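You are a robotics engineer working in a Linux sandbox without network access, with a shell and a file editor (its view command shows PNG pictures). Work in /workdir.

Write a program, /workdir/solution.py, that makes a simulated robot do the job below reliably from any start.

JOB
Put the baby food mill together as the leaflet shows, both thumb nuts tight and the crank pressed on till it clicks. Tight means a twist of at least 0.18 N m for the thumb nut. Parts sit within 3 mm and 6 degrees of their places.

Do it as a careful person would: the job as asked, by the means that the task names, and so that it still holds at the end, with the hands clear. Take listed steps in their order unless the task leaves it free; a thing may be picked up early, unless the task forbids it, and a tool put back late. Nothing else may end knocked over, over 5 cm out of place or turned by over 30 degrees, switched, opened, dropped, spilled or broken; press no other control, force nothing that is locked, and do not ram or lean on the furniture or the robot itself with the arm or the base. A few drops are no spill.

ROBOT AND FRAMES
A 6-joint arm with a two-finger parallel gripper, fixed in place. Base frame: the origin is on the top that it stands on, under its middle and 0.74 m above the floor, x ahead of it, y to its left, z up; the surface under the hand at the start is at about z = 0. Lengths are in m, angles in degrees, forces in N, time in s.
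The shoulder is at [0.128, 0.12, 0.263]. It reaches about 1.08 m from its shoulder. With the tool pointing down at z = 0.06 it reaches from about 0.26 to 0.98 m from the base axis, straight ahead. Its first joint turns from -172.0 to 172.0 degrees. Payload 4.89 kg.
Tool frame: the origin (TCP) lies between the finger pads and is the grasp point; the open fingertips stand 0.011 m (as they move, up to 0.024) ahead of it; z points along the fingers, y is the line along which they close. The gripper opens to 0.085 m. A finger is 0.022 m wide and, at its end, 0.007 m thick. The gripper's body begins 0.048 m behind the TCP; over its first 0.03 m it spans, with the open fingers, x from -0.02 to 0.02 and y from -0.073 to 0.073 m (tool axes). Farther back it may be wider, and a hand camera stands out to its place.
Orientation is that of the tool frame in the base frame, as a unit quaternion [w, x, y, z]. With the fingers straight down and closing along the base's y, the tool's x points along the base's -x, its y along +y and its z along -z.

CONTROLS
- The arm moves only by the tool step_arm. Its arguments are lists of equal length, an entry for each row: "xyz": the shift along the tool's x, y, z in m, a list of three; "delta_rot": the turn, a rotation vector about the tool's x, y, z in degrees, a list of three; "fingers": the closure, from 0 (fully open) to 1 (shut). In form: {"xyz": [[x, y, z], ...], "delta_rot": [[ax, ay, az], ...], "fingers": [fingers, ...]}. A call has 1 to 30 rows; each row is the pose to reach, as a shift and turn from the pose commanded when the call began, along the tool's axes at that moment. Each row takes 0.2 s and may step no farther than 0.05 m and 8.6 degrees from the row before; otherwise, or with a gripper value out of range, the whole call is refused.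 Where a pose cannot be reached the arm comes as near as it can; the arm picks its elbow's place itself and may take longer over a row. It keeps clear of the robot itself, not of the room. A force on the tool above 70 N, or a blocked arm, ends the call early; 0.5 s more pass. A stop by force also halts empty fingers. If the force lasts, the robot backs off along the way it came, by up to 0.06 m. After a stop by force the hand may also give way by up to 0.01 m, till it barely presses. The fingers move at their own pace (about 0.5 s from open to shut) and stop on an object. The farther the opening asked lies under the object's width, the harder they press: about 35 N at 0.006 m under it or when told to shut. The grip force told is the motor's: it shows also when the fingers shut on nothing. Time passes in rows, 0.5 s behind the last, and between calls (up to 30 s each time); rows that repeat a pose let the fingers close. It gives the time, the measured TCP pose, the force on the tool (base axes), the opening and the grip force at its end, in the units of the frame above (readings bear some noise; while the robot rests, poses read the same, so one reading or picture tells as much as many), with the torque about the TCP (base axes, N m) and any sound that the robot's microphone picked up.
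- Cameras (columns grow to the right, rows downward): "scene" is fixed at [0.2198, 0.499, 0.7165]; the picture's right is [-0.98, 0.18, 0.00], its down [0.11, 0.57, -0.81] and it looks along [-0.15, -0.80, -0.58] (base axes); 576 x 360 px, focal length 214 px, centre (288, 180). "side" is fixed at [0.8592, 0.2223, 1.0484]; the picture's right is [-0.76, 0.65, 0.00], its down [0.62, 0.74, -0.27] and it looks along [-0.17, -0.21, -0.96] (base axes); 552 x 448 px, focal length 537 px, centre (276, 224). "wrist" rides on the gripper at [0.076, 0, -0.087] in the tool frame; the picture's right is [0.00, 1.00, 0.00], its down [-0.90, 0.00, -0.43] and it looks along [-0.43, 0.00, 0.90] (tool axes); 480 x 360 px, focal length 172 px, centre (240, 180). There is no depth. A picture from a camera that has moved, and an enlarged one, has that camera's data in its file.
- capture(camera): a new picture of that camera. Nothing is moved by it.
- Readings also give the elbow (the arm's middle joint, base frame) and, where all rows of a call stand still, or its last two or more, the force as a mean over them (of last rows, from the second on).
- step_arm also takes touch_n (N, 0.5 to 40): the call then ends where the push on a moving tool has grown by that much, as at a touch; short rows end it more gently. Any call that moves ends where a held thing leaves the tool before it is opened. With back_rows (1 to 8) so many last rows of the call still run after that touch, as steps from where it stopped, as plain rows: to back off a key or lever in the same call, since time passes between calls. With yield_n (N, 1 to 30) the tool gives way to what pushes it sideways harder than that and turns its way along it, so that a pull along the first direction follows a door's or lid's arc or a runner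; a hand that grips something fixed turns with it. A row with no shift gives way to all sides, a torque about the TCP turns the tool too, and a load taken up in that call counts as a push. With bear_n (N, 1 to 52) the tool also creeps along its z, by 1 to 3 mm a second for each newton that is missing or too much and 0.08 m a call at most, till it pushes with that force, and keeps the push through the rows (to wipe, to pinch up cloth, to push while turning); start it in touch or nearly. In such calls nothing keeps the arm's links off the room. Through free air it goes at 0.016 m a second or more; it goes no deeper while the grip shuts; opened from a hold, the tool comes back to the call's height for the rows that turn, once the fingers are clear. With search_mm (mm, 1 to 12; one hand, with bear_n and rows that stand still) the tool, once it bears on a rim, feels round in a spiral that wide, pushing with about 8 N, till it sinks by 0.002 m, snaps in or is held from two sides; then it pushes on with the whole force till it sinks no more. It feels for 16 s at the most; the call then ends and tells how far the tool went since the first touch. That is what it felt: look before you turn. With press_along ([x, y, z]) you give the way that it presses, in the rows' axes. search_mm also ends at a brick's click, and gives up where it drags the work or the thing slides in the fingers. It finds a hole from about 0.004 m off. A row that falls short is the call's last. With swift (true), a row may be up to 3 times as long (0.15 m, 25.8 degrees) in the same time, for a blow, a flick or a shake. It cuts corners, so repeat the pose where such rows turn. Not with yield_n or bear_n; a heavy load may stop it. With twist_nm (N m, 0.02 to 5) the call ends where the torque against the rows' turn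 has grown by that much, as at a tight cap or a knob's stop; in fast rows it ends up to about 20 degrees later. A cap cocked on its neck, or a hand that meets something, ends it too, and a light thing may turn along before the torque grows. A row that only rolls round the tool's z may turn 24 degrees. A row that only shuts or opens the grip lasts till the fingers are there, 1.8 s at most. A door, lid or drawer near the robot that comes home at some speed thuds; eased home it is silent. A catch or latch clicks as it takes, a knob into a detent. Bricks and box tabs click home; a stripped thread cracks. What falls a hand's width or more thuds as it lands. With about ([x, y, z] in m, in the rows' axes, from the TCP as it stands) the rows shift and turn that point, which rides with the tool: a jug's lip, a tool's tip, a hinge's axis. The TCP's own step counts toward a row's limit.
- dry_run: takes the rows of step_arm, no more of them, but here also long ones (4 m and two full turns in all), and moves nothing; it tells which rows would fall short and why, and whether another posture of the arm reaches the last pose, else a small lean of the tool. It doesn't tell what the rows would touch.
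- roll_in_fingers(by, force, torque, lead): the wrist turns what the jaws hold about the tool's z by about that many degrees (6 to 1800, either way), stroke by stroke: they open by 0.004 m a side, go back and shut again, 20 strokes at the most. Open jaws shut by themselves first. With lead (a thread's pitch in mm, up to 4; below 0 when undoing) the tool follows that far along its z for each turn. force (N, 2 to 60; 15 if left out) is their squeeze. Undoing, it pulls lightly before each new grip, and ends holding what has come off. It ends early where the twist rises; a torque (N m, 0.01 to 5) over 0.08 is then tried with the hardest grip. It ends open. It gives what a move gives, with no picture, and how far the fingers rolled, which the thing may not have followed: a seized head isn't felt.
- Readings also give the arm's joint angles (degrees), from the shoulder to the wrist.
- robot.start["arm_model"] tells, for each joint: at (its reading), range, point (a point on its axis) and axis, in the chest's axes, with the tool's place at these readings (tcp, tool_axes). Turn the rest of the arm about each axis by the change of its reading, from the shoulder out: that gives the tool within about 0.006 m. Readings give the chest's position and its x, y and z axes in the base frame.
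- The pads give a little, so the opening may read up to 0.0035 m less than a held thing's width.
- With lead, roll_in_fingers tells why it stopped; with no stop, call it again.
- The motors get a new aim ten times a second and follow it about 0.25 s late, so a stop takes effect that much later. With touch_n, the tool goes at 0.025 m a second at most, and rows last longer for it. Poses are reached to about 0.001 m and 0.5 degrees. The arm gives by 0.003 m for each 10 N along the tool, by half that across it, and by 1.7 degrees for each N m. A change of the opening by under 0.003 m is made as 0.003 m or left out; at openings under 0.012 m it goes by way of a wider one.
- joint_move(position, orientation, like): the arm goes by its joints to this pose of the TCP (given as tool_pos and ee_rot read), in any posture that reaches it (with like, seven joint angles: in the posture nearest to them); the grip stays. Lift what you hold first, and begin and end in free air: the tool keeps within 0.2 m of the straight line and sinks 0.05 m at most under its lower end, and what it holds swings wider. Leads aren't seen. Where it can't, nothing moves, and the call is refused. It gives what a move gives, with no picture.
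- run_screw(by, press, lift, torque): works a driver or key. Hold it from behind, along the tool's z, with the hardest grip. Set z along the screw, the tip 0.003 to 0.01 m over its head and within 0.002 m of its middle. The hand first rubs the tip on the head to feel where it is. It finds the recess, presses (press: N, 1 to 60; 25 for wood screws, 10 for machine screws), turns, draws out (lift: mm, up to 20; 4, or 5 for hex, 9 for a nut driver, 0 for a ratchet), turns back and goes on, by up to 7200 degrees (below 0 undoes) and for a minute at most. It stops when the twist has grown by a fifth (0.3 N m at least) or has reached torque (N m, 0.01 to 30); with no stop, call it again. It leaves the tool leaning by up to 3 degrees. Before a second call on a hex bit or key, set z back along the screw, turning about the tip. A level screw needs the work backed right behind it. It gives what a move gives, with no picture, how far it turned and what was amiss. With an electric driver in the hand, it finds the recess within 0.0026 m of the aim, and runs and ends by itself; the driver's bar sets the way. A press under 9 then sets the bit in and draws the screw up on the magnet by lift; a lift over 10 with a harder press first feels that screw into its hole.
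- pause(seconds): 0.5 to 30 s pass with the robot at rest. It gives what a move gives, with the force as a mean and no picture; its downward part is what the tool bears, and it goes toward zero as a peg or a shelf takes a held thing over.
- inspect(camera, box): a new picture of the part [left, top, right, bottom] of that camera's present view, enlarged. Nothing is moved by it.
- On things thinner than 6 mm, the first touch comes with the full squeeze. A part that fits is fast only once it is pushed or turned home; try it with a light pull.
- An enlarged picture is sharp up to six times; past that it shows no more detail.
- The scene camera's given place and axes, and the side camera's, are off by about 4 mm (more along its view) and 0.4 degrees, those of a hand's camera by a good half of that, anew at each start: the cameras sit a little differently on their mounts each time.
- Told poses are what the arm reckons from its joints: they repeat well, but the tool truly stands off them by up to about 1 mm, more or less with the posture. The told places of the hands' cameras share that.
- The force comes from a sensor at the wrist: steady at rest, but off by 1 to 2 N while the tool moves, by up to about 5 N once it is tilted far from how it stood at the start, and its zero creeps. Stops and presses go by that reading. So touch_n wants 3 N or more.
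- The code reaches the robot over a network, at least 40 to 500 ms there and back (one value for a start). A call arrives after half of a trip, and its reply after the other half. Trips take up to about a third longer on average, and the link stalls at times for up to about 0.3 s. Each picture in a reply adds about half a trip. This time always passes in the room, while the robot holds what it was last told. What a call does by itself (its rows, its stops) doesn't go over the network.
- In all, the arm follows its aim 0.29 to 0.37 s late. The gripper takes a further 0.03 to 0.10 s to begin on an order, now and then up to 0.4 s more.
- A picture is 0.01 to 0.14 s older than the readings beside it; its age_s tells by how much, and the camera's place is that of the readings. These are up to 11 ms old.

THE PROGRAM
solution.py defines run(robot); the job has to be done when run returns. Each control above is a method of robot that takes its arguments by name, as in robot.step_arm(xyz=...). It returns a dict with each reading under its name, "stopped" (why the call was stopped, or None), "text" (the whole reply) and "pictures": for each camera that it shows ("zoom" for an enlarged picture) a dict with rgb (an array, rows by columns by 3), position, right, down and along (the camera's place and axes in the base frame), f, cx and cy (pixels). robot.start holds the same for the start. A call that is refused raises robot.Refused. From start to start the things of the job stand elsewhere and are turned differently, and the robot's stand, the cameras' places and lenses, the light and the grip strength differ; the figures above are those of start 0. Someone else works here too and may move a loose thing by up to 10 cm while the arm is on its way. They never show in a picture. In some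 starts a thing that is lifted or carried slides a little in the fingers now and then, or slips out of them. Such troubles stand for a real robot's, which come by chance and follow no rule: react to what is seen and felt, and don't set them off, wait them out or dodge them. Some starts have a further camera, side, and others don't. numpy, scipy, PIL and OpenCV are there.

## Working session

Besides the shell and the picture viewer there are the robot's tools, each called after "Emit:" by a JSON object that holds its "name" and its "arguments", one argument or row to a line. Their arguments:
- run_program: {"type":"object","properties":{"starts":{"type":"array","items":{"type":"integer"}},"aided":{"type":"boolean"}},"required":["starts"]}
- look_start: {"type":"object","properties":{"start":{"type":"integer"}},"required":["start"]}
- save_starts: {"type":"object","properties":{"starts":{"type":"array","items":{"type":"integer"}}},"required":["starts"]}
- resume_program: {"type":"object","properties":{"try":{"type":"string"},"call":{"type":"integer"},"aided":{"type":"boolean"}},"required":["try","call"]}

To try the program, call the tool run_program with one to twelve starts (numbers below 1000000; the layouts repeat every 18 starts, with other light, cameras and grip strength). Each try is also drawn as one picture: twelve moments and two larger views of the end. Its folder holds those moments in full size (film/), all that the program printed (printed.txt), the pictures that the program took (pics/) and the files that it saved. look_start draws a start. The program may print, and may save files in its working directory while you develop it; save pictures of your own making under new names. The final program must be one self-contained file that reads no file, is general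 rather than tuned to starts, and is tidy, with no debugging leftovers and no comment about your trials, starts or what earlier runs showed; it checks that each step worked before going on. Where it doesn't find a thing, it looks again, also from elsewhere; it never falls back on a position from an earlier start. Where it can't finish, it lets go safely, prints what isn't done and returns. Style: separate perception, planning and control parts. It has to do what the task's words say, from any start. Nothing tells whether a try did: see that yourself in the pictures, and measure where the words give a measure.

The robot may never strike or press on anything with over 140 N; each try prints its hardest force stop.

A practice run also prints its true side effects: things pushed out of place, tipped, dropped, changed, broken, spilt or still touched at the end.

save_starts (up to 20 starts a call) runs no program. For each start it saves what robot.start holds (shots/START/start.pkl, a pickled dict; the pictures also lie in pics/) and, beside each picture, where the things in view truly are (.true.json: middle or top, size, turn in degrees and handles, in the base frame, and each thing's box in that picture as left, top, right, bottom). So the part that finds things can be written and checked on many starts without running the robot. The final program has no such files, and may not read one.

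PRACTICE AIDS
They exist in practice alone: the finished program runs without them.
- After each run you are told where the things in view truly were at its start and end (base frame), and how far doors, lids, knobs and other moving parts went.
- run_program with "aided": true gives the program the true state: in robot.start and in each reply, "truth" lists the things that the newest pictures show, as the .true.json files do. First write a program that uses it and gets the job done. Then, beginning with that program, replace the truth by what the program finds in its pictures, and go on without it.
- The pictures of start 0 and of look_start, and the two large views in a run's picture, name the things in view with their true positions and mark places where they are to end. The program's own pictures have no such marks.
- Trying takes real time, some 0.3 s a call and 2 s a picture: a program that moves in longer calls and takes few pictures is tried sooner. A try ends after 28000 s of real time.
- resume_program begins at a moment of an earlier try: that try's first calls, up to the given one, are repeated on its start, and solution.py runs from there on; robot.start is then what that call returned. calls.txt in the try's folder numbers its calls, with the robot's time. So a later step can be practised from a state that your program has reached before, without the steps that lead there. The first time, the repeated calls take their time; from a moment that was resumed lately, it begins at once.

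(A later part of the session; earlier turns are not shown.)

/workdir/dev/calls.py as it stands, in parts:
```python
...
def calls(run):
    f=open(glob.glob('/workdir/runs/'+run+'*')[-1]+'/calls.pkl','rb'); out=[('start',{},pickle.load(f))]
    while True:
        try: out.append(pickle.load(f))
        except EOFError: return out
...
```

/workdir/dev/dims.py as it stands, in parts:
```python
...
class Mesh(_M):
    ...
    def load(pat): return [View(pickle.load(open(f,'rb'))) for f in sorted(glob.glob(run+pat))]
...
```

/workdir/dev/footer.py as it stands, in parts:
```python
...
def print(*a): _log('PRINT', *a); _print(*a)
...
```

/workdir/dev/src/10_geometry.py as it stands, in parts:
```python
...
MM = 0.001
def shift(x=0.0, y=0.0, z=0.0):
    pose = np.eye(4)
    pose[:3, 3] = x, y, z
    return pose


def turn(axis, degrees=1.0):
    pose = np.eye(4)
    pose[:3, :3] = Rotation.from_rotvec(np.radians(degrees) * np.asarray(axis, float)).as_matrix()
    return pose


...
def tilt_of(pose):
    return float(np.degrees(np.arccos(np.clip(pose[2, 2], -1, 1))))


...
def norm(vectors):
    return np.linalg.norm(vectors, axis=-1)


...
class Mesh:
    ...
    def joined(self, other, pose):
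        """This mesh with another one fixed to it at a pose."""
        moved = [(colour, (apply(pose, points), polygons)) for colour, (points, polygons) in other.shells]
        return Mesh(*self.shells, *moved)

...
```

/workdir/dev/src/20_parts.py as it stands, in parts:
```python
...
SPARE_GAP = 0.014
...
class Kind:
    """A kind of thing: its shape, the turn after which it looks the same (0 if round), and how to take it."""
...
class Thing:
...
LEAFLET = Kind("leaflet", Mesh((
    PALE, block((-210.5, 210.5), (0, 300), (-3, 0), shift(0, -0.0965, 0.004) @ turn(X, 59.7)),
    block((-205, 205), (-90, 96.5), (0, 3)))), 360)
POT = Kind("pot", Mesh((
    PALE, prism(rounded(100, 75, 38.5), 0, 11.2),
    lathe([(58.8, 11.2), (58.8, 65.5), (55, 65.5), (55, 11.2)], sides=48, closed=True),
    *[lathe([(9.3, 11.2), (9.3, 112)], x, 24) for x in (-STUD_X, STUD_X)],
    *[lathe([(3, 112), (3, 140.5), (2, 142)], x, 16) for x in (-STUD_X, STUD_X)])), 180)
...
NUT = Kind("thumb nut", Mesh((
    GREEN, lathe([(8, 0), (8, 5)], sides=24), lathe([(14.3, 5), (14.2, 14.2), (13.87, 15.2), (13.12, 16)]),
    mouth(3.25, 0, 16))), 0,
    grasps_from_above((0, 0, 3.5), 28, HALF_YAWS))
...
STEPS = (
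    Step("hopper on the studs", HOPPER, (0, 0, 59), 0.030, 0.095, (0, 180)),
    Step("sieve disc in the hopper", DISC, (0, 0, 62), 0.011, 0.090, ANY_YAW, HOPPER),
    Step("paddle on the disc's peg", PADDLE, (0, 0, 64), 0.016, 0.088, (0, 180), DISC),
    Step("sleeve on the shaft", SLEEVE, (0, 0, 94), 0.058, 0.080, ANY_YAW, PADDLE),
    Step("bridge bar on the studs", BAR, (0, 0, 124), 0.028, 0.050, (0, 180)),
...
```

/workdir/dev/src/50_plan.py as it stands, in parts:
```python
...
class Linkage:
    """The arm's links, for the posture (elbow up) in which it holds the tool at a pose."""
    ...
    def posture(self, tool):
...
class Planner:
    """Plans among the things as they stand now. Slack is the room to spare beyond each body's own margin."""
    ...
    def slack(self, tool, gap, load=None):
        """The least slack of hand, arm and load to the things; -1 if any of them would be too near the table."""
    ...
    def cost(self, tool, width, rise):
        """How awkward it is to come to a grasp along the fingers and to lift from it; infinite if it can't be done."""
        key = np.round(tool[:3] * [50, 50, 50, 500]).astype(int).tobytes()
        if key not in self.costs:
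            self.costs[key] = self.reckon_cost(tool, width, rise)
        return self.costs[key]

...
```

```bash
cd /workdir; cat dev/src/30_fit.py dev/src/35_find.py
```

```text
# =====================================================================================
# Perception: pictures, and fitting a mesh's edges to them
# =====================================================================================

NEAR = 0.005


class View:
    """A picture with the pose of its camera, and the things that may hide others in it (its screens)."""

    def __init__(self, picture, correction):
        rgb = np.asarray(picture["rgb"], np.float32)
        self.f = float(picture["f"])
        self.centre = np.array([picture["cx"], picture["cy"]], float) - 0.5
        self.size = np.array(rgb.shape[1::-1])
        axes = np.array([picture["right"], picture["down"], picture["along"]], float).T
        told = shift(*picture["position"])
        told[:3, :3] = Rotation.from_matrix(axes).as_matrix()
        self.tool = told @ inverse(MOUNT)
        self.pose = told @ correction
        self.screens = []
        red, green, blue = np.moveaxis(np.log(rgb + 12), 2, 0)
        self.brightness = cv2.GaussianBlur(rgb.mean(2), (0, 0), 0.8)
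        self.chroma = cv2.GaussianBlur(np.dstack([red - green, green - blue]), (0, 0), 0.8)
        shade = cv2.GaussianBlur(np.sqrt(rgb + 4).mean(2) / 6, (0, 0), 0.8)
        self.channels = np.dstack([shade, self.chroma * np.float32([1.6, 1.2])])
        self.colours = self.hand = None
        self.covers = {}

    def pixels(self, camera_points):
        return self.centre + self.f * camera_points[..., :2] / np.maximum(camera_points[..., 2:], 1e-3)

    def project(self, points):
        return self.pixels(apply(inverse(self.pose), points))

    def holds(self, pixels, margin=0.0):
        return ((pixels >= margin) & (pixels <= self.size - 1 - margin)).all(-1)

    def sample(self, image, pixels):
        return cv2.remap(image, pixels.astype(np.float32), None, cv2.INTER_LINEAR, borderMode=cv2.BORDER_REPLICATE)

    def paint(self, mesh, pose):
        """An image with the mesh's colours where it shows, and -1 elsewhere."""
        canvas = np.full(self.size[::-1], -1, np.int8)
        corners, colours = mesh.front_triangles(inverse(self.pose) @ pose)
        for i in np.argsort(-norm(corners.mean(1))):
            polygon = corners[i] if corners[i, :, 2].min() > NEAR else ahead_of_camera(corners[i])
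            if len(polygon):
                cv2.fillConvexPoly(canvas, np.round(self.pixels(polygon) * 8).astype(np.int32), int(colours[i]), shift=3)
        return canvas

    def uncovered(self):
        """The pixels that none of the screens covers."""
        free = np.ones(self.size[::-1], bool)
        for mesh, pose in self.screens:
            key = id(mesh), pose.tobytes()
            if key not in self.covers:
                self.covers[key] = cv2.dilate(np.uint8(self.paint(mesh, pose) >= 0), np.ones((5, 5))) > 0
            free &= ~self.covers[key]
        return free


def ahead_of_camera(polygon):
    """The part of a camera-frame polygon that lies ahead of the camera."""
    result = []
    for a, b in zip(polygon, np.roll(polygon, -1, 0)):
        if a[2] > NEAR:
            result.append(a)
        if (a[2] > NEAR) != (b[2] > NEAR):
            result.append(a + (b - a) * (NEAR - a[2]) / (b[2] - a[2]))
    return np.array(result)


def hidden(points, triangles, slack=0.0006):
    """Which camera-frame points lie behind any of the camera-frame triangles."""
    if not len(points):
        return np.zeros(0, bool)
    triangles = triangles[(triangles[:, :, 2] > NEAR).all(1)]
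    flat, spots = triangles[:, :, :2] / triangles[:, :, 2:], points[:, :2] / points[:, 2:]
    near = (flat.max(1) > spots.min(0)).all(1) & (flat.min(1) < spots.max(0)).all(1)
    a, b, c = np.moveaxis(triangles[near], 1, 0)
    volume = (a * np.cross(b, c)).sum(1)
    solid = np.abs(volume) > 1e-15
    shares = [(points @ (np.cross(p, q)[solid] / volume[solid, None]).T) for p, q in ((b, c), (c, a), (a, b))]
    total = sum(shares)
    inside = np.minimum(np.minimum(shares[0], shares[1]), shares[2]) > 1e-4
    return (inside & (total > 1 + slack / points[:, 2:])).any(1)


class Outline:
    """Points along the edges of a mesh that show in a view, with the edges' directions in the picture."""

    def __init__(self, mesh, to_camera, view, count=400, spacing=4.0):
        edges = mesh.drawn_edges(to_camera)
        ends = apply(to_camera, mesh.vertices)[edges]
        ahead = (ends[:, :, 2] > 0.02).all(1)
        edges, pixels = edges[ahead], view.pixels(ends[ahead])
        near = (pixels.max(1) > 0).all(1) & (pixels.min(1) < view.size).all(1)
        edges, pixels = edges[near], pixels[near]
        spans = pixels[:, 1] - pixels[:, 0]
        lengths = np.minimum(norm(spans), view.size[0])
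        marks = np.arange(spacing / 2, lengths.sum(), max(spacing, lengths.sum() / count))
        which = np.searchsorted(np.cumsum(lengths), marks)
        share = (np.cumsum(lengths)[which] - marks) / lengths[which]
        points = mesh.vertices[edges[which, 0]] * (1 - share[:, None]) + mesh.vertices[edges[which, 1]] * share[:, None]
        seen = apply(to_camera, points)
        keep = view.holds(view.pixels(seen), 3)
        blockers = [mesh.front_triangles(to_camera)[0]]
        blockers += [other.front_triangles(inverse(view.pose) @ pose)[0] for other, pose in view.screens]
        keep[keep] = ~hidden(seen[keep], np.concatenate(blockers))
        self.points = points[keep]
        self.pixels = view.pixels(seen[keep])
        self.along = unit(spans[which][keep])
        self.across = self.along[:, ::-1] * [-1, 1]

    def steps(self, view, reach, most=5):
        """For each point, the offsets across its edge and the strengths of the clearest steps in the picture."""
        offsets = np.arange(-np.ceil(reach) - 2, np.ceil(reach) + 3)
        line = self.pixels[:, None] + offsets[:, None] * self.across[:, None]
        rows = np.array([view.sample(view.channels, line + k * self.along[:, None]) for k in (-2, -1, 0, 1, 2)])
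        profile = rows.mean(0)
        slope = norm(profile[:, 2:] - profile[:, :-2]) / 2
        sideways = norm(rows[3] + rows[4] - rows[0] - rows[1])[:, 1:-1] / 6
        left, middle, right = slope[:, :-2], slope[:, 1:-1], slope[:, 2:]
        peak = (middle > left) & (middle >= right) & view.holds(line[:, 2:-2], 1)
        strength = np.where(peak, np.maximum(middle - sideways[:, 1:-1] - 0.003, 0), 0)
        place = offsets[2:-2] + 0.5 * (right - left) / np.maximum(2 * middle - left - right, 1e-9) * peak
        best = np.argsort(-strength, 1)[:, :most]
        strength = np.take_along_axis(strength, best, 1)
        return np.take_along_axis(place, best, 1), strength / (strength + 0.03)


@dataclass
class Fit:
    values: np.ndarray
    spread: np.ndarray
    support: float
    points: int


def align(tracks, priors, reaches, start=0.0):
    """Find the values that lay meshes' edges on the steps in their pictures.

    A track is (mesh, view, function from the values to the mesh's pose in the camera's frame). The values may
    stray from zero by about their priors. Each round looks across the edges as far as one of the reaches (m).
    """
    priors = np.maximum(priors, 1e-9)
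    state, spread, support, count = start / priors, np.ones(len(priors)), 0.0, 0
    for reach in reaches:
        rows, places, strengths, widths = [], [], [], []
        for mesh, view, to_camera in tracks:
            pose = to_camera(state * priors)
            outline = Outline(mesh, pose, view)
            if len(outline.points) < 4:
                continue
            width = float(np.clip(reach * view.f / np.median(apply(pose, outline.points)[:, 2]), 3, 60))
            moved = [view.pixels(apply(to_camera((state + 1e-3 * e) * priors), outline.points)) for e in np.eye(len(priors))]
            rows.append(((np.array(moved) - outline.pixels) * outline.across).sum(2).T / 1e-3)
            place, strength = outline.steps(view, width)
            places.append(place)
            strengths.append(strength)
            widths.append(np.full(len(place), width))
        if not rows:
            return Fit(state * priors, priors, 0.0, 0)
        rows, places, strengths, widths = map(np.concatenate, (rows, places, strengths, widths))
        change = np.zeros(len(priors))
        for share in np.geomspace(0.6, 0.12, 14):
            blur = np.maximum(share * widths, 0.7)[:, None]
            pull = strengths * np.exp(-0.5 * ((places - (rows @ change)[:, None]) / blur) ** 2)
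            total = pull.sum(1) + 1e-9
            weight = total / (total + 0.15) / (2 + blur[:, 0]) ** 2
            normal = rows.T @ (rows * weight[:, None]) + np.eye(len(priors))
            change = np.linalg.solve(normal, rows.T @ (weight * (pull * places).sum(1) / total) - state)
        state += change
        close = np.abs(places - (rows @ change)[:, None]) < 1.5
        support, count = float(((strengths * close).max(1) > 0.15).mean()), len(rows)
        spread = np.sqrt(np.diag(np.linalg.inv(normal)))
    return Fit(state * priors, spread * priors, support, count)



def refine(mesh, pose, views, frame, priors, reaches, guesses=()):
    """The pose that fits the views best, moved along and about the axes of a frame; also the fit.

    The search begins at the pose itself and at each of the other guesses.
    """
    def moved(values):
        return frame @ nudge(values) @ inverse(frame) @ pose

    tracks = [(mesh, view, lambda values, eye=inverse(view.pose): eye @ moved(values)) for view in views]
    best = align(tracks, priors, reaches)
    for guess in guesses:
        change = inverse(frame) @ guess @ inverse(pose) @ frame
        fit = align(tracks, priors, reaches, np.r_[change[:3, 3], rotation_vector(change)])
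        if fit.support > best.support + 0.015:
            best = fit
    return moved(best.values), best

# =====================================================================================
# Perception: finding things by their colours
# =====================================================================================


def wood_chroma(view):
    """The chroma of the table's wood in a view, or None if too little of it shows."""
    warmth, yellowness = np.moveaxis(view.chroma, 2, 0)
    wood = (warmth > 0.08) & (warmth < 0.45) & (yellowness > 0.2) & (yellowness < 0.7) & (view.brightness > 60)
    return np.median(view.chroma[wood], 0) if wood.mean() > 0.15 else None


def colour_shares(view, wood):
    """For each pixel, how pale, green and orange it is beside the wood, and how unlike the wood at all."""
    redder, yellower = np.moveaxis(view.chroma - wood, 2, 0)
    lit = ramp(view.brightness, 20, 40)
    orange = ramp(redder, 0.08, 0.18)
    green = ramp(-redder, 0.10, 0.22) * ramp(yellower, -0.14, -0.06)
    pale = ramp(-yellower, 0.06, 0.14) * (1 - orange)
    shares = np.dstack([pale, green, orange]) * lit[:, :, None]
    return np.dstack([shares, np.maximum(shares.max(2), 1 - lit)]).astype(np.float32)


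def likeness(view, kind, pose):
    """How well a thing's colours fill its shape and stop at its border (up to 1), and how much of it shows."""
    canvas, free = view.paint(kind.mesh, pose), view.uncovered()
    body = canvas >= 0
    shown = view.holds(view.project(apply(pose, kind.cloud))).mean() * (body & free).sum() / max(body.sum(), 1)
    distance = cv2.distanceTransform(np.uint8(~body), cv2.DIST_L2, 3)
    width = np.clip(0.006 * view.f / norm(pose[:3, 3] - view.pose[:3, 3]), 3, 14)
    border = (distance > 1) & (distance <= 1 + width) & free
    if shown < 0.1 or not border.any():
        return 0.0, shown
    filled = [view.colours[(canvas == colour) & free, colour].mean() for colour in np.unique(canvas[body & free])]
    return float(np.mean(filled) - view.colours[border, 3].mean()), shown


class Stencil:
    """Points on the top of a resting thing and round it, to be laid over a view at many places at once."""

    def __init__(self, kind, rest, count=60):
        spacing = kind.size / 40
        points, triangles = kind.mesh.scatter(spacing)
        points = apply(rest, points)
        to_camera = inverse(shift(z=5) @ DOWN)
        top = kind.mesh.normals[kind.mesh.owners[triangles]] @ rest[2, :3] > 0.3
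        top[top] = ~hidden(apply(to_camera, points[top]), kind.mesh.front_triangles(to_camera @ rest)[0])
        points, colours = points[top], kind.mesh.colours[triangles[top]]
        margin = max(0.007, 2.5 * spacing)
        chance = np.random.default_rng(0)
        around = chance.uniform(points.min(0) - 2 * margin, points.max(0) + 2 * margin, (60 * count, 3))
        distance, nearest = cKDTree(points[:, :2]).query(around[:, :2])
        around[:, 2] = points[nearest, 2]
        self.around = around[np.abs(distance - margin) < 0.2 * margin][:count]
        chosen = chance.permutation(len(points))[:count]
        self.points, self.colours = points[chosen], colours[chosen]

    def scores(self, view, shares, spots, yaw):
        """The likeness at each spot; shares is the view's colour image, padded with an empty border."""
        def read(points, colours):
            pixels = view.project(spots[:, None] + apply(turn(Z, yaw), points))
            columns, rows = np.moveaxis(np.clip(np.round(pixels).astype(int) + 1, 0, view.size + 1), 2, 0)
            return shares[rows, columns, colours].mean(1)

        return read(self.points, self.colours) - read(self.around, 3)


def coloured_spots(view, stencil, spots):
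    """Those spots at which the view shows the stencil's colours, with plain table near enough."""
    pixels = view.project(spots + [0, 0, np.median(stencil.points[:, 2])])
    inside = view.holds(pixels)
    spots, (columns, rows) = spots[inside], pixels[inside].astype(int).T
    scale = view.f / norm(spots - view.pose[:3, 3])
    coloured = (view.colours[:, :, np.unique(stencil.colours)].max(2) > 0.4) & view.uncovered()
    to_colour, to_table = (cv2.distanceTransform(np.uint8(~mask), cv2.DIST_L2, 3)[rows, columns]
                           for mask in (coloured, view.colours[:, :, 3] < 0.4))
    return spots[(to_colour < norm(stencil.points[:, :2]).min() * scale + 3)
                 & (to_table < 1.5 * norm(stencil.around[:, :2]).min() * scale + 3)]


def proposals(view, kind, centre, radius, count=4):
    """The likeliest poses, best first, of a thing resting within a radius of a point on a level top."""
    line = np.arange(-radius, radius, np.clip(kind.size / 25, 0.004, 0.015))
    grid = centre + np.array(np.meshgrid(line, line, [0.0])).reshape(3, -1).T
    grid = grid[norm(grid - centre) < radius]
    shares = np.pad(view.colours * view.uncovered()[:, :, None], ((1, 1), (1, 1), (0, 0)))
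    found = []
    for index, rest in enumerate(kind.rests):
        stencil = Stencil(kind, rest)
        spots = coloured_spots(view, stencil, grid)
        period = 360 if index else kind.period
        yaws = np.arange(0, period or 1, 6 if kind.size > 0.1 else 15)
        scores = np.array([stencil.scores(view, shares, spots, yaw) for yaw in yaws])
        for _ in range(count):
            if not scores.size or scores.max() < 0.15:
                break
            turned, spot = np.unravel_index(scores.argmax(), scores.shape)
            found.append(shift(*spots[spot]) @ turn(Z, yaws[turned]) @ rest)
            alike = np.abs(wrap(yaws - yaws[turned], period or 360)) < 35
            scores[np.ix_(alike, norm(spots - spots[spot]) < max(0.012, kind.size / 5))] = -1
    scored = [(*likeness(view, kind, pose), pose) for pose in found]
    scored = [(score, pose) for score, shown, pose in scored if score > 0.25 and shown > 0.35]
    return [pose for _, pose in sorted(scored, key=lambda pair: -pair[0])[:count]]


def fit_resting(views, kind, pose, doubt):
    """Refine the pose of a thing that rests on a level top and is known to about the doubt (m)."""
    priors = [doubt, doubt, 0.0006, 0, 0, np.clip(np.degrees(2 * doubt / kind.size), 1, 12)]
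    reaches = np.geomspace(1.5 * doubt, 0.001, 5 if doubt > 0.004 else 3)
    return refine(kind.mesh, pose, views, shift(*apply(pose, kind.middle)), priors, reaches)
```

```bash
cd /workdir; cat dev/src/40_eyes.py; cat dev/l.sh dev/g.py dev/lib.py dev/sub.py dev/calls.py dev/build.sh; ls runs runs/010_start0
```

```text
# =====================================================================================
# Perception: what is known of the things, kept up to date with the wrist camera
# =====================================================================================


class Eyes:
    """Takes the pictures. Knows the things on the table, the mill among them, and the part in the fingers."""

    def __init__(self, robot, arm):
        self.robot, self.arm = robot, arm
        self.correction = np.eye(4)
        self.wood = np.array([0.22, 0.35])
        self.things, self.lost = [], []
        self.held = None

    def look(self, points=None, margin=0.01):
        """A view of all that the camera sees, or an enlarged one round some points."""
        box = None if points is None else self.box_round(points, margin)
        if box is None:
            view = View(self.robot.capture(camera="wrist")["pictures"]["wrist"], self.correction)
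            wood = wood_chroma(view)
            self.wood = self.wood if wood is None else wood
        else:
            view = View(self.robot.inspect(camera="wrist", box=box)["pictures"]["zoom"], self.correction)
        view.colours = colour_shares(view, self.wood)
        view.hand = hand_mesh(self.arm.gap)
        return view

    def look_at_held(self):
        return self.look(apply(self.arm.tool, self.held.cloud))

    def box_round(self, points, margin):
        """The part of the whole picture that holds the points, or None if that is nearly all of it."""
        whole = View(self.robot.start["pictures"]["wrist"], np.eye(4))
        seen = apply(inverse(self.arm.tool @ MOUNT @ self.correction), points)
        pixels = np.clip(whole.pixels(seen), 0, whole.size)
        share = ((np.ptp(pixels, axis=0) + 2 * margin * whole.f / np.median(norm(seen))) / whole.size).max()
        if share > 0.9:
            return None
        size = whole.size * max(share, 1 / 6)
        corner = np.clip((pixels.min(0) + pixels.max(0) - size) / 2, 0, whole.size - size)
        return [int(value) for value in np.round([*corner, *(corner + size)])]

    def screen(self, views, subject=None):
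        """Set all that is known, but for the subject, as the views' screens."""
        for view in views:
            view.screens = [(view.hand, view.tool)]
            view.screens += [(thing.kind.mesh, thing.pose) for thing in self.things if thing is not subject]
            if self.held not in (None, subject):
                view.screens.append((self.held.kind.mesh, view.tool @ self.held.pose))
        return views

    def calibrate(self):
        """Find how the camera sits on its mount from the open finger pads; tells whether they were seen well."""
        view = self.look(apply(self.arm.tool, OPEN_PADS.vertices), 0.006)
        fit = align([(OPEN_PADS, view, lambda values: inverse(MOUNT @ nudge(values)))],
                    [0.002, 0.002, 0.003, 0.15, 0.15, 0.15], [0.006, 0.003, 0.0015, 0.0008, 0.0005])
        self.correction = nudge(fit.values)
        return fit.support > 0.6

    def identify(self, kind, pose, doubt, subject=None):
        """The pose of a resting thing if an enlarged view bears out a guess at it, else None."""
        view, = self.screen([self.look(apply(pose, kind.cloud), doubt + 0.008)], subject)
        pose, fit = fit_resting([view], kind, pose, doubt)
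        score, shown = likeness(view, kind, pose)
        return pose if score > 0.55 and fit.support > 0.45 and shown > (0.6 if kind is LEAFLET else 0.4) else None

    def expect(self, thing, doubt):
        """Refine the pose of a thing on the table; it counts as lost if it is not where it was thought to be."""
        pose = self.identify(thing.kind, thing.pose, doubt, thing)
        if pose is None:
            self.lose(thing)
            raise Mishap(f"the {thing.kind.name} is not where it was")
        thing.pose = pose

    def lose(self, thing):
        self.things.remove(thing)
        self.lost.append(thing)

    def take(self, thing):
        """Note that the fingers have shut on a thing."""
        self.things.remove(thing)
        thing.pose, self.held = inverse(self.arm.tool) @ thing.pose, thing

    def let_go(self):
        """Note that the held part has left the fingers, and return it."""
        thing, self.held = self.held, None
        thing.pose = self.arm.tool @ thing.pose
        self.things.append(thing)
        return thing

    def take_stock(self, view):
        """Give up the things that a wide view shows to be gone, and search it for the lost ones, large ones first."""
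        for thing in list(self.things):
            score, shown = likeness(self.screen([view], thing)[0], thing.kind, thing.pose)
            if shown > 0.6 and score < 0.25:
                self.lose(thing)
        below = view.pose[:3, 3] * [1, 1, 0]
        for thing in sorted(self.lost, key=lambda thing: -thing.kind.size):
            for guess in proposals(self.screen([view])[0], thing.kind, below, 1.2 * view.pose[2, 3], 3):
                pose = self.identify(thing.kind, guess, max(0.006, thing.kind.size / 25))
                if pose is not None:
                    thing.pose = pose
                    self.lost.remove(thing)
                    self.things.append(thing)
                    break

    def fit_mill(self, views, mill, pivot):
        """Refine the mill's pose, most truly at a point of it; tells whether it is where it was thought to be."""
        level = shift(*mill.pose[:3, 3]) @ turn(Z, heading(mill.pose[:3, 0]))
        pose, fit = refine(mill.kind.mesh, level, self.screen(views, mill), level @ shift(*pivot),
                           [0.003, 0.003, 0.001, 0.2, 0.2, 1.0], [0.005, 0.003, 0.0015, 0.001])
        if fit.support > 0.5:
            mill.pose = pose
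        return fit.support > 0.5

    def fit_held(self, views):
        """Refine the held part's pose in the tool frame; tells whether it was made out."""
        tool, mesh = views[0].tool, self.held.kind.mesh
        for view in self.screen(views, self.held):
            view.screens = view.screens[:1]
        pads = tool @ shift(z=fingertip(self.arm.gap) - 0.008)
        pose = tool @ self.held.pose
        slides = [shift(z=0.004), shift(z=0.009), shift(x=0.004), shift(x=-0.004)]
        slides += [turn(axis, angle) for axis in (Y, Z) for angle in (-10, -4, 4, 10)]
        guesses = [pads @ slide @ inverse(pads) @ pose for slide in slides]
        pose, fit = refine(mesh, pose, views, pads, [0.0015, 0.0008, 0.0015, 1.5, 4, 4],
                           [0.004, 0.002, 0.001, 0.0007], guesses)
        if fit.support > 0.5:
            self.held.pose = inverse(tool) @ pose
        return fit.support > 0.5

    def fit_seated(self, views, mill, part, seat):
        """The pose in the mill's frame of a part that should be at a seat, or None if it is not made out there."""
        part.pose = mill.pose @ seat
        steady = self.fit_mill(views, mill, seat[:3, 3])
        pose, fit = refine(part.kind.mesh, part.pose, self.screen(views, part), part.pose,
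                           [0.001, 0.001, 0.002, 1, 1, 4], [0.004, 0.002, 0.001, 0.0007])
        return inverse(mill.pose) @ pose if steady and fit.support > 0.5 else None
# l.sh run [grep -v pattern]
cut -c1-${W:-260} /workdir/runs/$1*/log.txt | grep -v "\] path\|identify.*ok\|fit_held True" | sed 's/ sd \[[^]]*\]//; s/stopped in row \([0-9]*\): the force on the tool changed by as much/TOUCH/; s/ (0\.[0-9]s cpu)//; s/-0\.00/0/g; s/ 0\.00/ 0/g'
import sys,cv2,glob,numpy as np
# g.py rundir scale n1 n2 ... -> dev/a.png (fit overlays, tiles 480x360, 3 or 4 per row)
run=glob.glob('/workdir/runs/'+sys.argv[1]+'*')[-1]; sc=float(sys.argv[2]); T=[]
for n in sys.argv[3:]:
    f=glob.glob(run+'/fits/%03d_*'%int(n))[0]; im=cv2.imread(f)
    for k in range(im.shape[1]//480):
        t=cv2.resize(im[:,k*480:k*480+480],None,fx=sc,fy=sc,interpolation=cv2.INTER_AREA if sc<1 else cv2.INTER_CUBIC); cv2.putText(t,f.split('/')[-1][:-4],(3,14),0,.5,(0,0,255),1); T.append(t)
c=min(len(T),max(1,int(1700/(480*sc))))
while len(T)%c: T.append(np.zeros_like(T[0]))
cv2.imwrite('/workdir/dev/a.png',np.vstack([np.hstack(T[i:i+c]) for i in range(0,len(T),c)]))
import glob,pickle,sys,time,os
for _f in sorted(glob.glob('/workdir/dev/src/*.py')): exec(compile(open(_f).read(),_f,'exec'))
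np.set_printoptions(suppress=True,linewidth=200,precision=4)
def sub(f,a,b):
    f=f if '/' in f or f=='footer.py' else __import__('glob').glob('/workdir/dev/src/*'+f+'*')[0]
    s=open(f).read(); assert a in s,(f,a); open(f,'w').write(s.replace(a,b))
import pickle,sys,glob
def calls(run):
    f=open(glob.glob('/workdir/runs/'+run+'*')[-1]+'/calls.pkl','rb'); out=[('start',{},pickle.load(f))]
    while True:
        try: out.append(pickle.load(f))
        except EOFError: return out
if __name__=='__main__':
    C=calls(sys.argv[1])
    for i in range(int(sys.argv[2]),min(len(C),int(sys.argv[3])+1)):
        n,k,r=C[i]
        if 'tool_pos' in r: print(i,n,len(k.get('xyz',[])),k.get('xyz',[[]])[-1] and [round(x*1e3,1) for x in k['xyz'][-1]],{q:w for q,w in k.items() if q not in('xyz','delta_rot','fingers')},r['t'],r['tool_pos'],r['ee_rot'],'F',r['contact_force'],'M',r['moment'],'gap',r['finger_gap'],r['grip_force'],r['stopped'] or '')
        else: print(i,n,k)
cd /workdir/dev; if [ "$1" = final ]; then for f in src/*.py; do cat $f; [ $f != src/70_job.py ] && echo; done > ../solution.py; else cat src/*.py footer.py > ../solution.py; fi; python -m py_compile ../solution.py; rm -rf ../__pycache__
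runs:
002_start5
003_start0
004_start0
005_start18
005_start19
005_start20
005_start21
005_start22
005_start23
006_start24
006_start26
006_start28
006_start29
006_start30
006_start31
006_start33
007_start0
008_start0
009_start0
010_start0
010_start1

runs/010_start0:
calls.pkl
calls.txt
film
film.png
fits
log.txt
pics
printed.txt
solution.py
```

View /workdir/runs/010_start0/film.png

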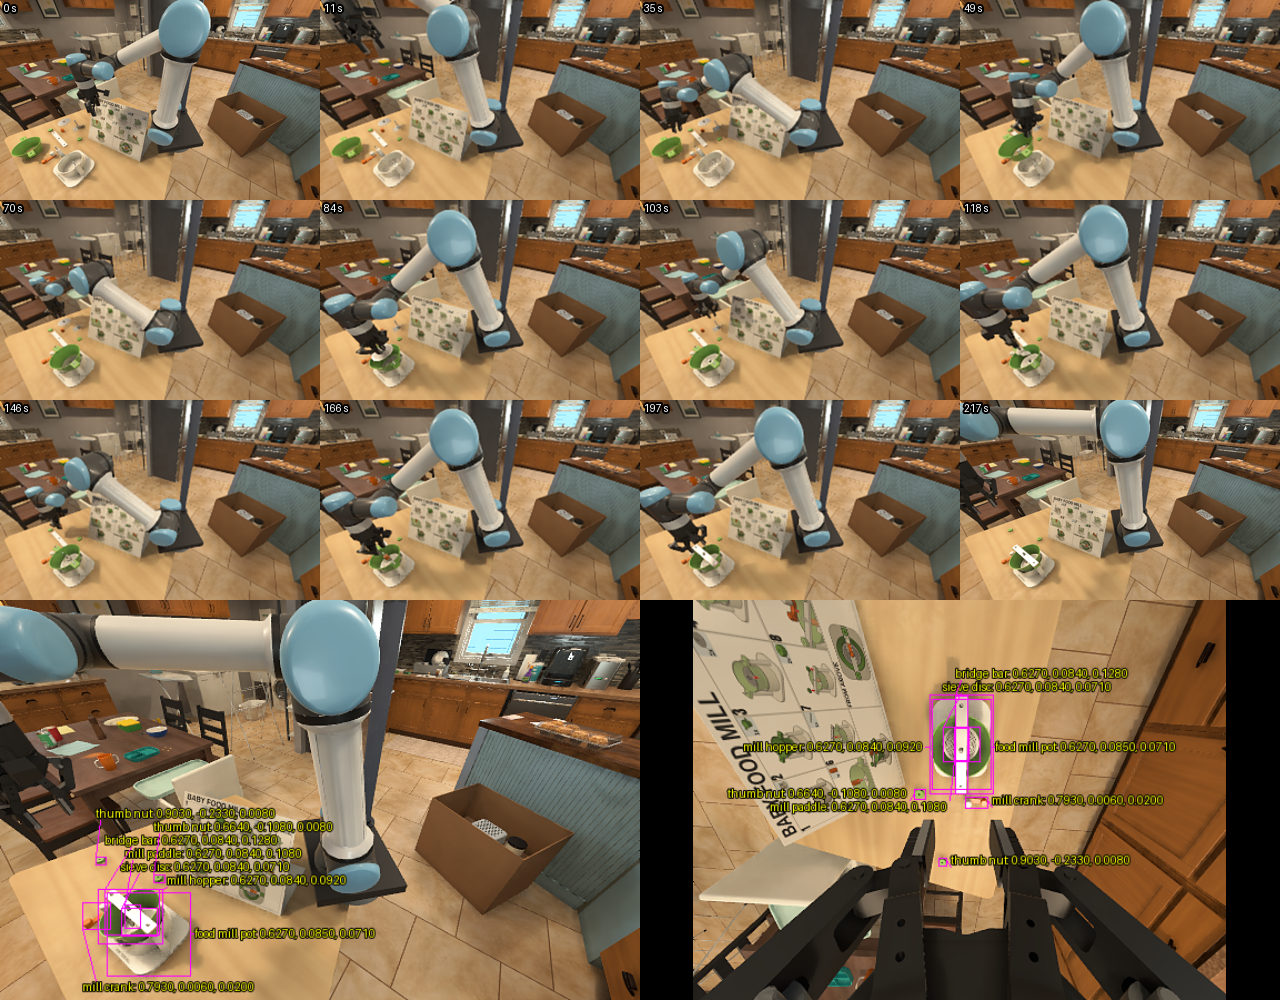

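```bash
cd /workdir; sh dev/l.sh 010_start0 | tail -60; tail -5 runs/010_start0/calls.txt
```

```text
[80 132s]   fit#36 paddle (627.5 83.7 63.4 | yaw 143.1 tilt 0.6) d [-0.53 0.15 -0.52 0.61 -0.27 2.94] sup 0.62 n 530
[80 132s] fit_seated (-0.6 1.2 63.9 | yaw 2.9 tilt 0.6)
[80 132s] transfer sleeve pick (811.5 -210.2 36.3 | yaw -161.8 tilt 180.0) roll -44 str 0.819 -> (627.4 83.7 129.8 | yaw 170.2 tilt 179.9) roll 5 final True
[82 138s]   fit#37 sleeve (810.7 -208.7 0.3 | yaw 3.5 tilt 0.0) d [-0.79 1.45 0.34 0 0 0.33] sup 0.98 n 195
[84 142s] feel left -0.9 F [-0.8  0.   0.4] 
[85 142s]   fit#38 sleeve (810.5 -208.8 0.2 | yaw 3.9 tilt 0.0) d [-0.22 -0.12 -0.08 0 0 0.38] sup 0.94 n 246
[86 144s] grip 0.0 -> 18.9 F [-0.8  0.4  0.1]
[90 151s]   fit#39 sleeve (626.7 84.4 173.3 | yaw -26.2 tilt 0.3) d [0.12 0.91 -0.50 -0.28 -0.06 1.55] sup 0.87 n 311
[90 151s]   fit#40 mill (627.7 84.4 -0.6 | yaw 140.3 tilt 0.1) d [-0.18 0.53 -0.02 0.02 0.12 0.09] sup 0.77 n 233
[93 153s]   fit#41 sleeve (626.7 82.9 158.2 | yaw -26.0 tilt 0.4) d [0.19 -0.03 -0.08 0.11 0.10 1.29] sup 0.90 n 307
[93 153s]   fit#42 mill (627.8 84.4 -0.4 | yaw 140.4 tilt 0.1) d [0.13 -0.05 0.18 0.01 0.10 0.07] sup 0.77 n 225
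[95 162s] feel left 5.1 F [-0.4  0.2  0.6] TOUCH 
[95 162s] PRINT sleeve on the shaft left 010851546212396037
[96 163s] grip 33.0 -> 32.7 F [-0.9  0.2 -0.1]
[99 166s]   fit#43 mill (627.9 84.4 -0.0 | yaw 140.4 tilt 0.1) d [0.08 -0.24 0.34 0.07 0.11 0.09] sup 0.76 n 274
[99 166s]   fit#44 sleeve (627.7 83.4 95.2 | yaw -25.5 tilt 0.4) d [0.20 0.27 1.53 0.09 -0.32 -0.85] sup 0.97 n 217
[99 166s] fit_seated (-0.6 1.1 95.2 | yaw -165.9 tilt 0.4)
[99 166s] transfer bridge bar pick (807.4 -142.6 25.9 | yaw 135.0 tilt 180.0) roll 24 str 0.794 -> (627.8 84.7 149.9 | yaw 140.4 tilt 179.9) roll 35 final True
[101 171s]   fit#45 bar (806.6 -141.9 -0.0 | yaw 135.0 tilt 0.0) d [-0.72 0.72 -0.02 0 0 0.01] sup 1.00 n 210
[103 176s] feel left 0.6 F [-0.6  0.3  0.3] 
[104 176s]   fit#46 bar (806.8 -141.7 0.0 | yaw 135.0 tilt 0.0) d [0.13 0.14 0.04 0 0 0] sup 1.00 n 219
[105 177s] grip 0.0 -> 24.0 F [-0.9  0.4  0.6]
[109 184s]   fit#47 bar (627.2 84.0 173.8 | yaw 140.3 tilt 0.5) d [0.28 0.14 0.33 0.20 -0.26 0.05] sup 0.98 n 410
[109 184s]   fit#48 mill (627.7 84.0 -0.4 | yaw 140.1 tilt 0.1) d [0.05 0.55 -0.38 -0.03 0.07 -0.38] sup 0.93 n 155
[112 186s]   fit#49 bar (626.9 83.4 158.3 | yaw 140.4 tilt 0.2) d [-0.04 0.04 -0.07 0.11 -0.12 -0.02] sup 0.97 n 392
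[112 186s]   fit#50 mill (627.6 83.9 -0.5 | yaw 139.9 tilt 0.1) d [0.16 0.09 -0.04 -0.02 0.06 -0.19] sup 0.94 n 160
[114 194s] feel left 4.3 F [-1.1  0.2  0.6] TOUCH 
[114 194s] PRINT bridge bar on the studs left 0030400770191593447
[115 195s] grip 38.0 -> 37.5 F [-0.5  0.  -0.2]
[118 197s]   fit#51 mill (627.8 83.9 -0.5 | yaw 139.9 tilt 0.0) d [-0.07 -0.15 -0.05 0.03 0.04 0.07] sup 0.93 n 256
[118 197s]   fit#52 bar (627.4 83.6 123.5 | yaw 139.9 tilt 0.6) d [-0.15 0.32 -0.08 -0.02 0.56 -0.02] sup 0.99 n 417
[118 197s] fit_seated (0.1 0.5 124.0 | yaw -0.1 tilt 0.6)
[118 197s] MISHAP in transfer no way to take the thumb nut
[118 197s] PRINT first thumb nut tight: no way to take the thumb nut
[119 200s] MISHAP in transfer no way to take the thumb nut
[119 200s] PRINT first thumb nut tight: no way to take the thumb nut
[120 203s] MISHAP in transfer no way to take the thumb nut
[120 203s] PRINT first thumb nut tight: no way to take the thumb nut
[121 205s] MISHAP in transfer no way to take the thumb nut
[121 205s] PRINT first thumb nut tight: no way to take the thumb nut
[122 207s] MISHAP in transfer no way to take the thumb nut
[122 207s] PRINT first thumb nut tight: no way to take the thumb nut
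[123 210s] MISHAP in transfer no way to take the thumb nut
[123 210s] PRINT first thumb nut tight: no way to take the thumb nut
[124 212s] MISHAP in transfer no way to take the thumb nut
[124 212s] PRINT first thumb nut tight: no way to take the thumb nut
[125 214s] MISHAP in transfer no way to take the thumb nut
[125 214s] PRINT first thumb nut tight: no way to take the thumb nut
[126 217s] Traceback (most recent call last):
  File "solution.py", line 1336, in run
    try: _run(_Spy(robot))
         ~~~~^^^^^^^^^^^^^
  File "solution.py", line 1264, in run
    job.do(step)
    ~~~~~~^^^^^^
  File "solution.py", line 1257, in do
    raise Mishap("gave up")
<run_path>.Mishap: gave up

[126 217s] END
122 207.4 s step_arm
123 209.8 s step_arm
124 212.1 s step_arm
125 214.3 s step_arm
126 216.6 s step_arm
```

```bash
cd /workdir/dev; cat > t3.py <<'EOF'
from lib import *
from calls import calls
C=calls('010_start0'); L=Linkage(C[0][2])
mesh=POT.mesh
for s in STEPS[:5]: mesh=mesh.joined(s.kind.mesh,shift(*np.array(s.seat)*MM))
mill=Thing(Kind('mill',mesh,360),shift(.6278,.0839,-0.0005)@turn(Z,140))
P=Planner(L,[mill])
seat=mill.pose@shift(.082,0,.132)
for g in NUT.grasps[:10]:
    t=seat@g.tool
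    print(tilt_of(g.tool), P.cost(t,g.width,.035), P.slack(t,g.width+SPARE_GAP))
print(min(P.cost(seat@g.tool,g.width,.035) for g in NUT.grasps))
nut=shift(.664,-.108,0)
print([round(P.slack(nut@g.tool,g.width+SPARE_GAP),4) for g in NUT.grasps[:10]])
EOF
python t3.py
```

```text
180.0 2.415527833571719 0.008790140865058695
170.00000000000003 2.1383146142565432 0.00961032063859868
170.00000000000003 2.463340637714685 0.008935929284534083
160.0 1.9104886234084635 0.010290285191099507
160.0 2.5537288020486346 0.008953669944233359
180.0 0.9366400672429362 0.008790140865058695
170.00000000000003 0.8772733869111052 0.008935929284534067
170.00000000000003 0.7534731310866538 0.009610320638598721
160.0 0.8501797956264039 0.008953669944233335
160.0 0.6026162869195484 0.010290285191099516
0.6026162869195484
[0.0374, 0.0374, 0.0384, 0.0374, 0.04, 0.0374, 0.0384, 0.0374, 0.04, 0.0374]
```

```bash
cd /workdir/dev; grep -n "leaflet\|nut" ../runs/010_start0/log.txt | head -20 | cut -c1-200; cat ../shots/0/pics/000_side.true.json | python -c "
import json,sys
d=json.load(sys.stdin)
for t in (d if isinstance(d,list) else d['things']): print(t)" | cut -c1-250
```

```text
4:[6 7s]   fit#1 leaflet (380.5 -80.6 -0.0 | yaw -34.0 tilt 0.0) d [10.14 -2.79 -0.02 -0.00 0.00 1.99] sd [1.70 1.26 0.59 0.00 0.00 0.22] sup 0.42 n 318
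5:[6 7s] identify leaflet like 0.19 shown 1.00 REJECTED (0.1s cpu)
6:[7 7s]   fit#2 leaflet (439.0 -132.4 0.0 | yaw -26.0 tilt 0.0) d [-6.31 5.38 0.01 -0.00 0.00 4.02] sd [2.03 1.01 0.59 0.00 0.00 0.20] sup 0.32 n 314
7:[7 7s] identify leaflet like 0.19 shown 1.00 REJECTED (0.1s cpu)
12:[11 15s]   fit#4 leaflet (385.2 -91.1 0.2 | yaw 148.4 tilt 0.0) d [3.64 2.00 0.18 -0.00 0.00 -1.57] sd [1.13 0.79 0.59 0.00 0.00 0.13] sup 0.86 n 345
13:[11 15s] identify leaflet like 0.79 shown 1.00 ok (0.1s cpu)
25:[19 20s]   fit#10 nut (665.2 -108.9 0.0 | yaw 0.5 tilt 0.0) d [-2.33 0.77 0.00 -0.00 -0.00 0.51] sd [0.17 0.18 0.59 0.00 0.00 7.38] sup 0.70 n 131
26:[19 20s] identify thumb nut like 0.93 shown 1.00 ok (0.1s cpu)
27:[20 20s]   fit#11 nut (905.0 -234.7 0.0 | yaw 0.9 tilt 0.0) d [1.56 -0.94 0.04 -0.00 -0.00 0.85] sd [0.40 0.26 0.60 0.00 0.00 8.91] sup 0.94 n 95
28:[20 20s] identify thumb nut like 0.93 shown 1.00 ok (0.1s cpu)
137:[118 197s] MISHAP in transfer no way to take the thumb nut
138:[118 197s] PRINT first thumb nut tight: no way to take the thumb nut
139:[119 200s] MISHAP in transfer no way to take the thumb nut
140:[119 200s] PRINT first thumb nut tight: no way to take the thumb nut
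141:[120 203s] MISHAP in transfer no way to take the thumb nut
142:[120 203s] PRINT first thumb nut tight: no way to take the thumb nut
143:[121 205s] MISHAP in transfer no way to take the thumb nut
144:[121 205s] PRINT first thumb nut tight: no way to take the thumb nut
145:[122 207s] MISHAP in transfer no way to take the thumb nut
146:[122 207s] PRINT first thumb nut tight: no way to take the thumb nut
{'name': 'food mill pot', 'centre': [0.627, 0.085, 0.071], 'size': [0.2, 0.15, 0.142], 'yaw': 140.0, 'tilt': 0, 'foot_top_z': [0.0, 0.142], 'box': [270, 206, 375, 281]}
{'name': 'mill hopper', 'centre': [0.923, -0.068, 0.033], 'size': [0.204, 0.133, 0.065], 'yaw': 134.0, 'tilt': 0, 'foot_top_z': [0.0, 0.065], 'box': [93, 240, 204, 311]}
{'name': 'sieve disc', 'centre': [0.847, -0.315, 0.009], 'size': [0.088, 0.088, 0.018], 'yaw': -174.0, 'tilt': 0, 'foot_top_z': [0.0, 0.018], 'box': [93, 148, 135, 187]}
{'name': 'mill paddle', 'centre': [0.706, -0.223, 0.044], 'size': [0.074, 0.036, 0.088], 'yaw': 37.0, 'tilt': 0, 'foot_top_z': [0.0, 0.088], 'box': [183, 139, 203, 176]}
{'name': 'pressure sleeve', 'centre': [0.81, -0.209, 0.015], 'size': [0.019, 0.019, 0.029], 'yaw': 146.0, 'tilt': 0, 'foot_top_z': [0.0, 0.029], 'box': [151, 185, 163, 198]}
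{'name': 'bridge bar', 'centre': [0.806, -0.141, 0.004], 'size': [0.2, 0.024, 0.008], 'yaw': 135.0, 'tilt': 0, 'foot_top_z': [0.0, 0.008], 'box': [130, 206, 230, 226]}
{'name': 'thumb nut', 'centre': [0.664, -0.108, 0.008], 'size': [0.028, 0.028, 0.016], 'yaw': 122.0, 'tilt': 0, 'foot_top_z': [0.0, 0.016], 'box': [237, 177, 251, 191]}
{'name': 'thumb nut', 'centre': [0.903, -0.233, 0.008], 'size': [0.028, 0.028, 0.016], 'yaw': -45.0, 'tilt': 0, 'foot_top_z': [0.0, 0.016], 'box': [105, 204, 121, 219]}
{'name': 'mill crank', 'centre': [0.793, 0.006, 0.02], 'size': [0.07, 0.022, 0.04], 'yaw': -137.0, 'tilt': 0, 'foot_top_z': [0.0, 0.04], 'box': [222, 246, 237, 285]}
{'name': 'food mill leaflet', 'centre': [0.383, -0.076, 0.133], 'size': [0.42, 0.193, 0.265], 'yaw': 146.0, 'tilt': 0, 'foot_top_z': [0.0, 0.265], 'box': [250, 4, 495, 168]}
```

```bash
cd /workdir/dev; cat >> t3.py <<'EOF'
leaf=Thing(LEAFLET,shift(.3852,-.0911,0)@turn(Z,148.4))
P=Planner(L,[mill,leaf])
nut=shift(.6652,-.1089,0)
print(np.array([round(P.cost(nut@g.tool,g.width,.035),2) for g in NUT.grasps]).reshape(-1,10))
print(np.array([round(P.slack(nut@g.tool,g.width+SPARE_GAP),4) for g in NUT.grasps]).reshape(-1,10))
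t=nut@NUT.grasps[0].tool
for a,b,r in L.posture(t).limbs:
    pts=leaf.cloud-a; sh=np.clip(pts@(b-a)/norm(b-a)**2,0,1); print(a,b,r,norm(pts-sh[:,None]*(b-a)).min()-r)
EOF
python t3.py | tail -32; cat list.py
```

```text
0.6026162869195484
[0.0374, 0.0374, 0.0384, 0.0374, 0.04, 0.0374, 0.0384, 0.0374, 0.04, 0.0374]
[[ inf  inf  inf 0.03  inf  inf  inf  inf  inf 2.15]
 [ inf 2.96  inf 0.08  inf  inf  inf 4.6   inf 1.82]
 [ inf 1.99  inf 1.57  inf  inf  inf 3.21  inf 2.92]
 [ inf 1.81  inf 0.85  inf  inf  inf 2.6   inf 1.78]
 [ inf 2.46  inf 0.97  inf  inf  inf  inf  inf  inf]
 [ inf 3.68  inf 0.66  inf  inf  inf  inf  inf  inf]
 [ inf  inf  inf 0.92  inf  inf  inf  inf  inf  inf]
 [ inf  inf  inf 4.06  inf  inf  inf  inf  inf  inf]
 [ inf  inf  inf  inf  inf  inf  inf  inf  inf  inf]
 [ inf  inf  inf  inf  inf  inf  inf  inf  inf  inf]
 [ inf  inf  inf  inf  inf  inf  inf  inf 0.48  inf]
 [ inf  inf  inf  inf  inf  inf  inf  inf 0.    inf]]
[[-0.0313 -0.0047 -0.0591  0.0329 -0.058  -0.0313 -0.0591 -0.0047 -0.058   0.0329]
 [-0.0313  0.0006 -0.0581  0.0259 -0.0556 -0.0313 -0.0581  0.0006 -0.0556  0.0259]
 [-0.0313  0.0048 -0.0575  0.0064 -0.0561 -0.0313 -0.0575  0.0048 -0.0561  0.0064]
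 [-0.0313  0.0061 -0.0596  0.0097 -0.0574 -0.0313 -0.0596  0.0061 -0.0574  0.0097]
 [-0.0313  0.0042 -0.0555  0.0099 -0.0585 -0.0313 -0.0555 -0.006  -0.0585 -0.006 ]
 [-0.0313  0.0002 -0.0495  0.0135 -0.0526 -0.0313 -0.0495 -0.006  -0.0526 -0.006 ]
 [-0.0313 -0.0061 -0.0476  0.0162 -0.0471 -0.0313 -0.0476 -0.0061 -0.0471 -0.006 ]
 [-0.0313 -0.0144 -0.0431  0.0007 -0.0379 -0.0313 -0.0431 -0.0144 -0.0379 -0.006 ]
 [-0.0313 -0.0233 -0.0382 -0.0174 -0.0206 -0.0313 -0.0382 -0.0233 -0.0206 -0.0174]
 [-0.0313 -0.0334 -0.0309 -0.0381 -0.0049 -0.0313 -0.0309 -0.0334 -0.0049 -0.0381]
 [-0.0313 -0.0419 -0.0217 -0.0579  0.0101 -0.0313 -0.0217 -0.0419  0.0101 -0.0579]
 [-0.0313 -0.0518 -0.0126 -0.0543  0.0233 -0.0313 -0.0126 -0.0518  0.0233 -0.0543]]
[0.1133 0.1272 0.2628] [0.3649 0.0215 0.5887] 0.056 0.0929215353875473
[ 0.3114 -0.1057  0.5887] [0.3649 0.0215 0.5887] 0.075 0.25104553261137114
[ 0.3141 -0.0992  0.5887] [ 0.5238 -0.1873  0.2694] 0.047 -0.0018695197308341155
[ 0.5172 -0.203   0.2694] [ 0.573  -0.0702  0.2694] 0.048 -0.01927165547331089
[ 0.5546 -0.0624  0.2694] [ 0.6652 -0.1089  0.2694] 0.048 0.10044527214492731
[ 0.6652 -0.1089  0.2894] [ 0.6652 -0.1089  0.1594] 0.048 0.06723213397324253
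import pickle,json,glob,numpy as np
for s in range(18):
    d=pickle.load(open(f'shots/{s}/start.pkl','rb'))
    print('== start',s,d['tool_pos'],d['ee_rot'],d['chest position'],d['joint angles'])
    for c,p in d['pictures'].items(): print('  ',c,p['rgb'].shape,p['position'],p['along'],p['f'])
    seen={}
    for f in glob.glob(f'shots/{s}/pics/*.true.json'):
        for t in json.load(open(f))['things']:
            seen[(t['name'],tuple(t['centre']))]=t
    for k,t in sorted(seen.items()): print('    ',t['name'],t['centre'],t['size'],t['yaw'],t['tilt'],'r=%.2f'%np.hypot(*t['centre'][:2]))
```

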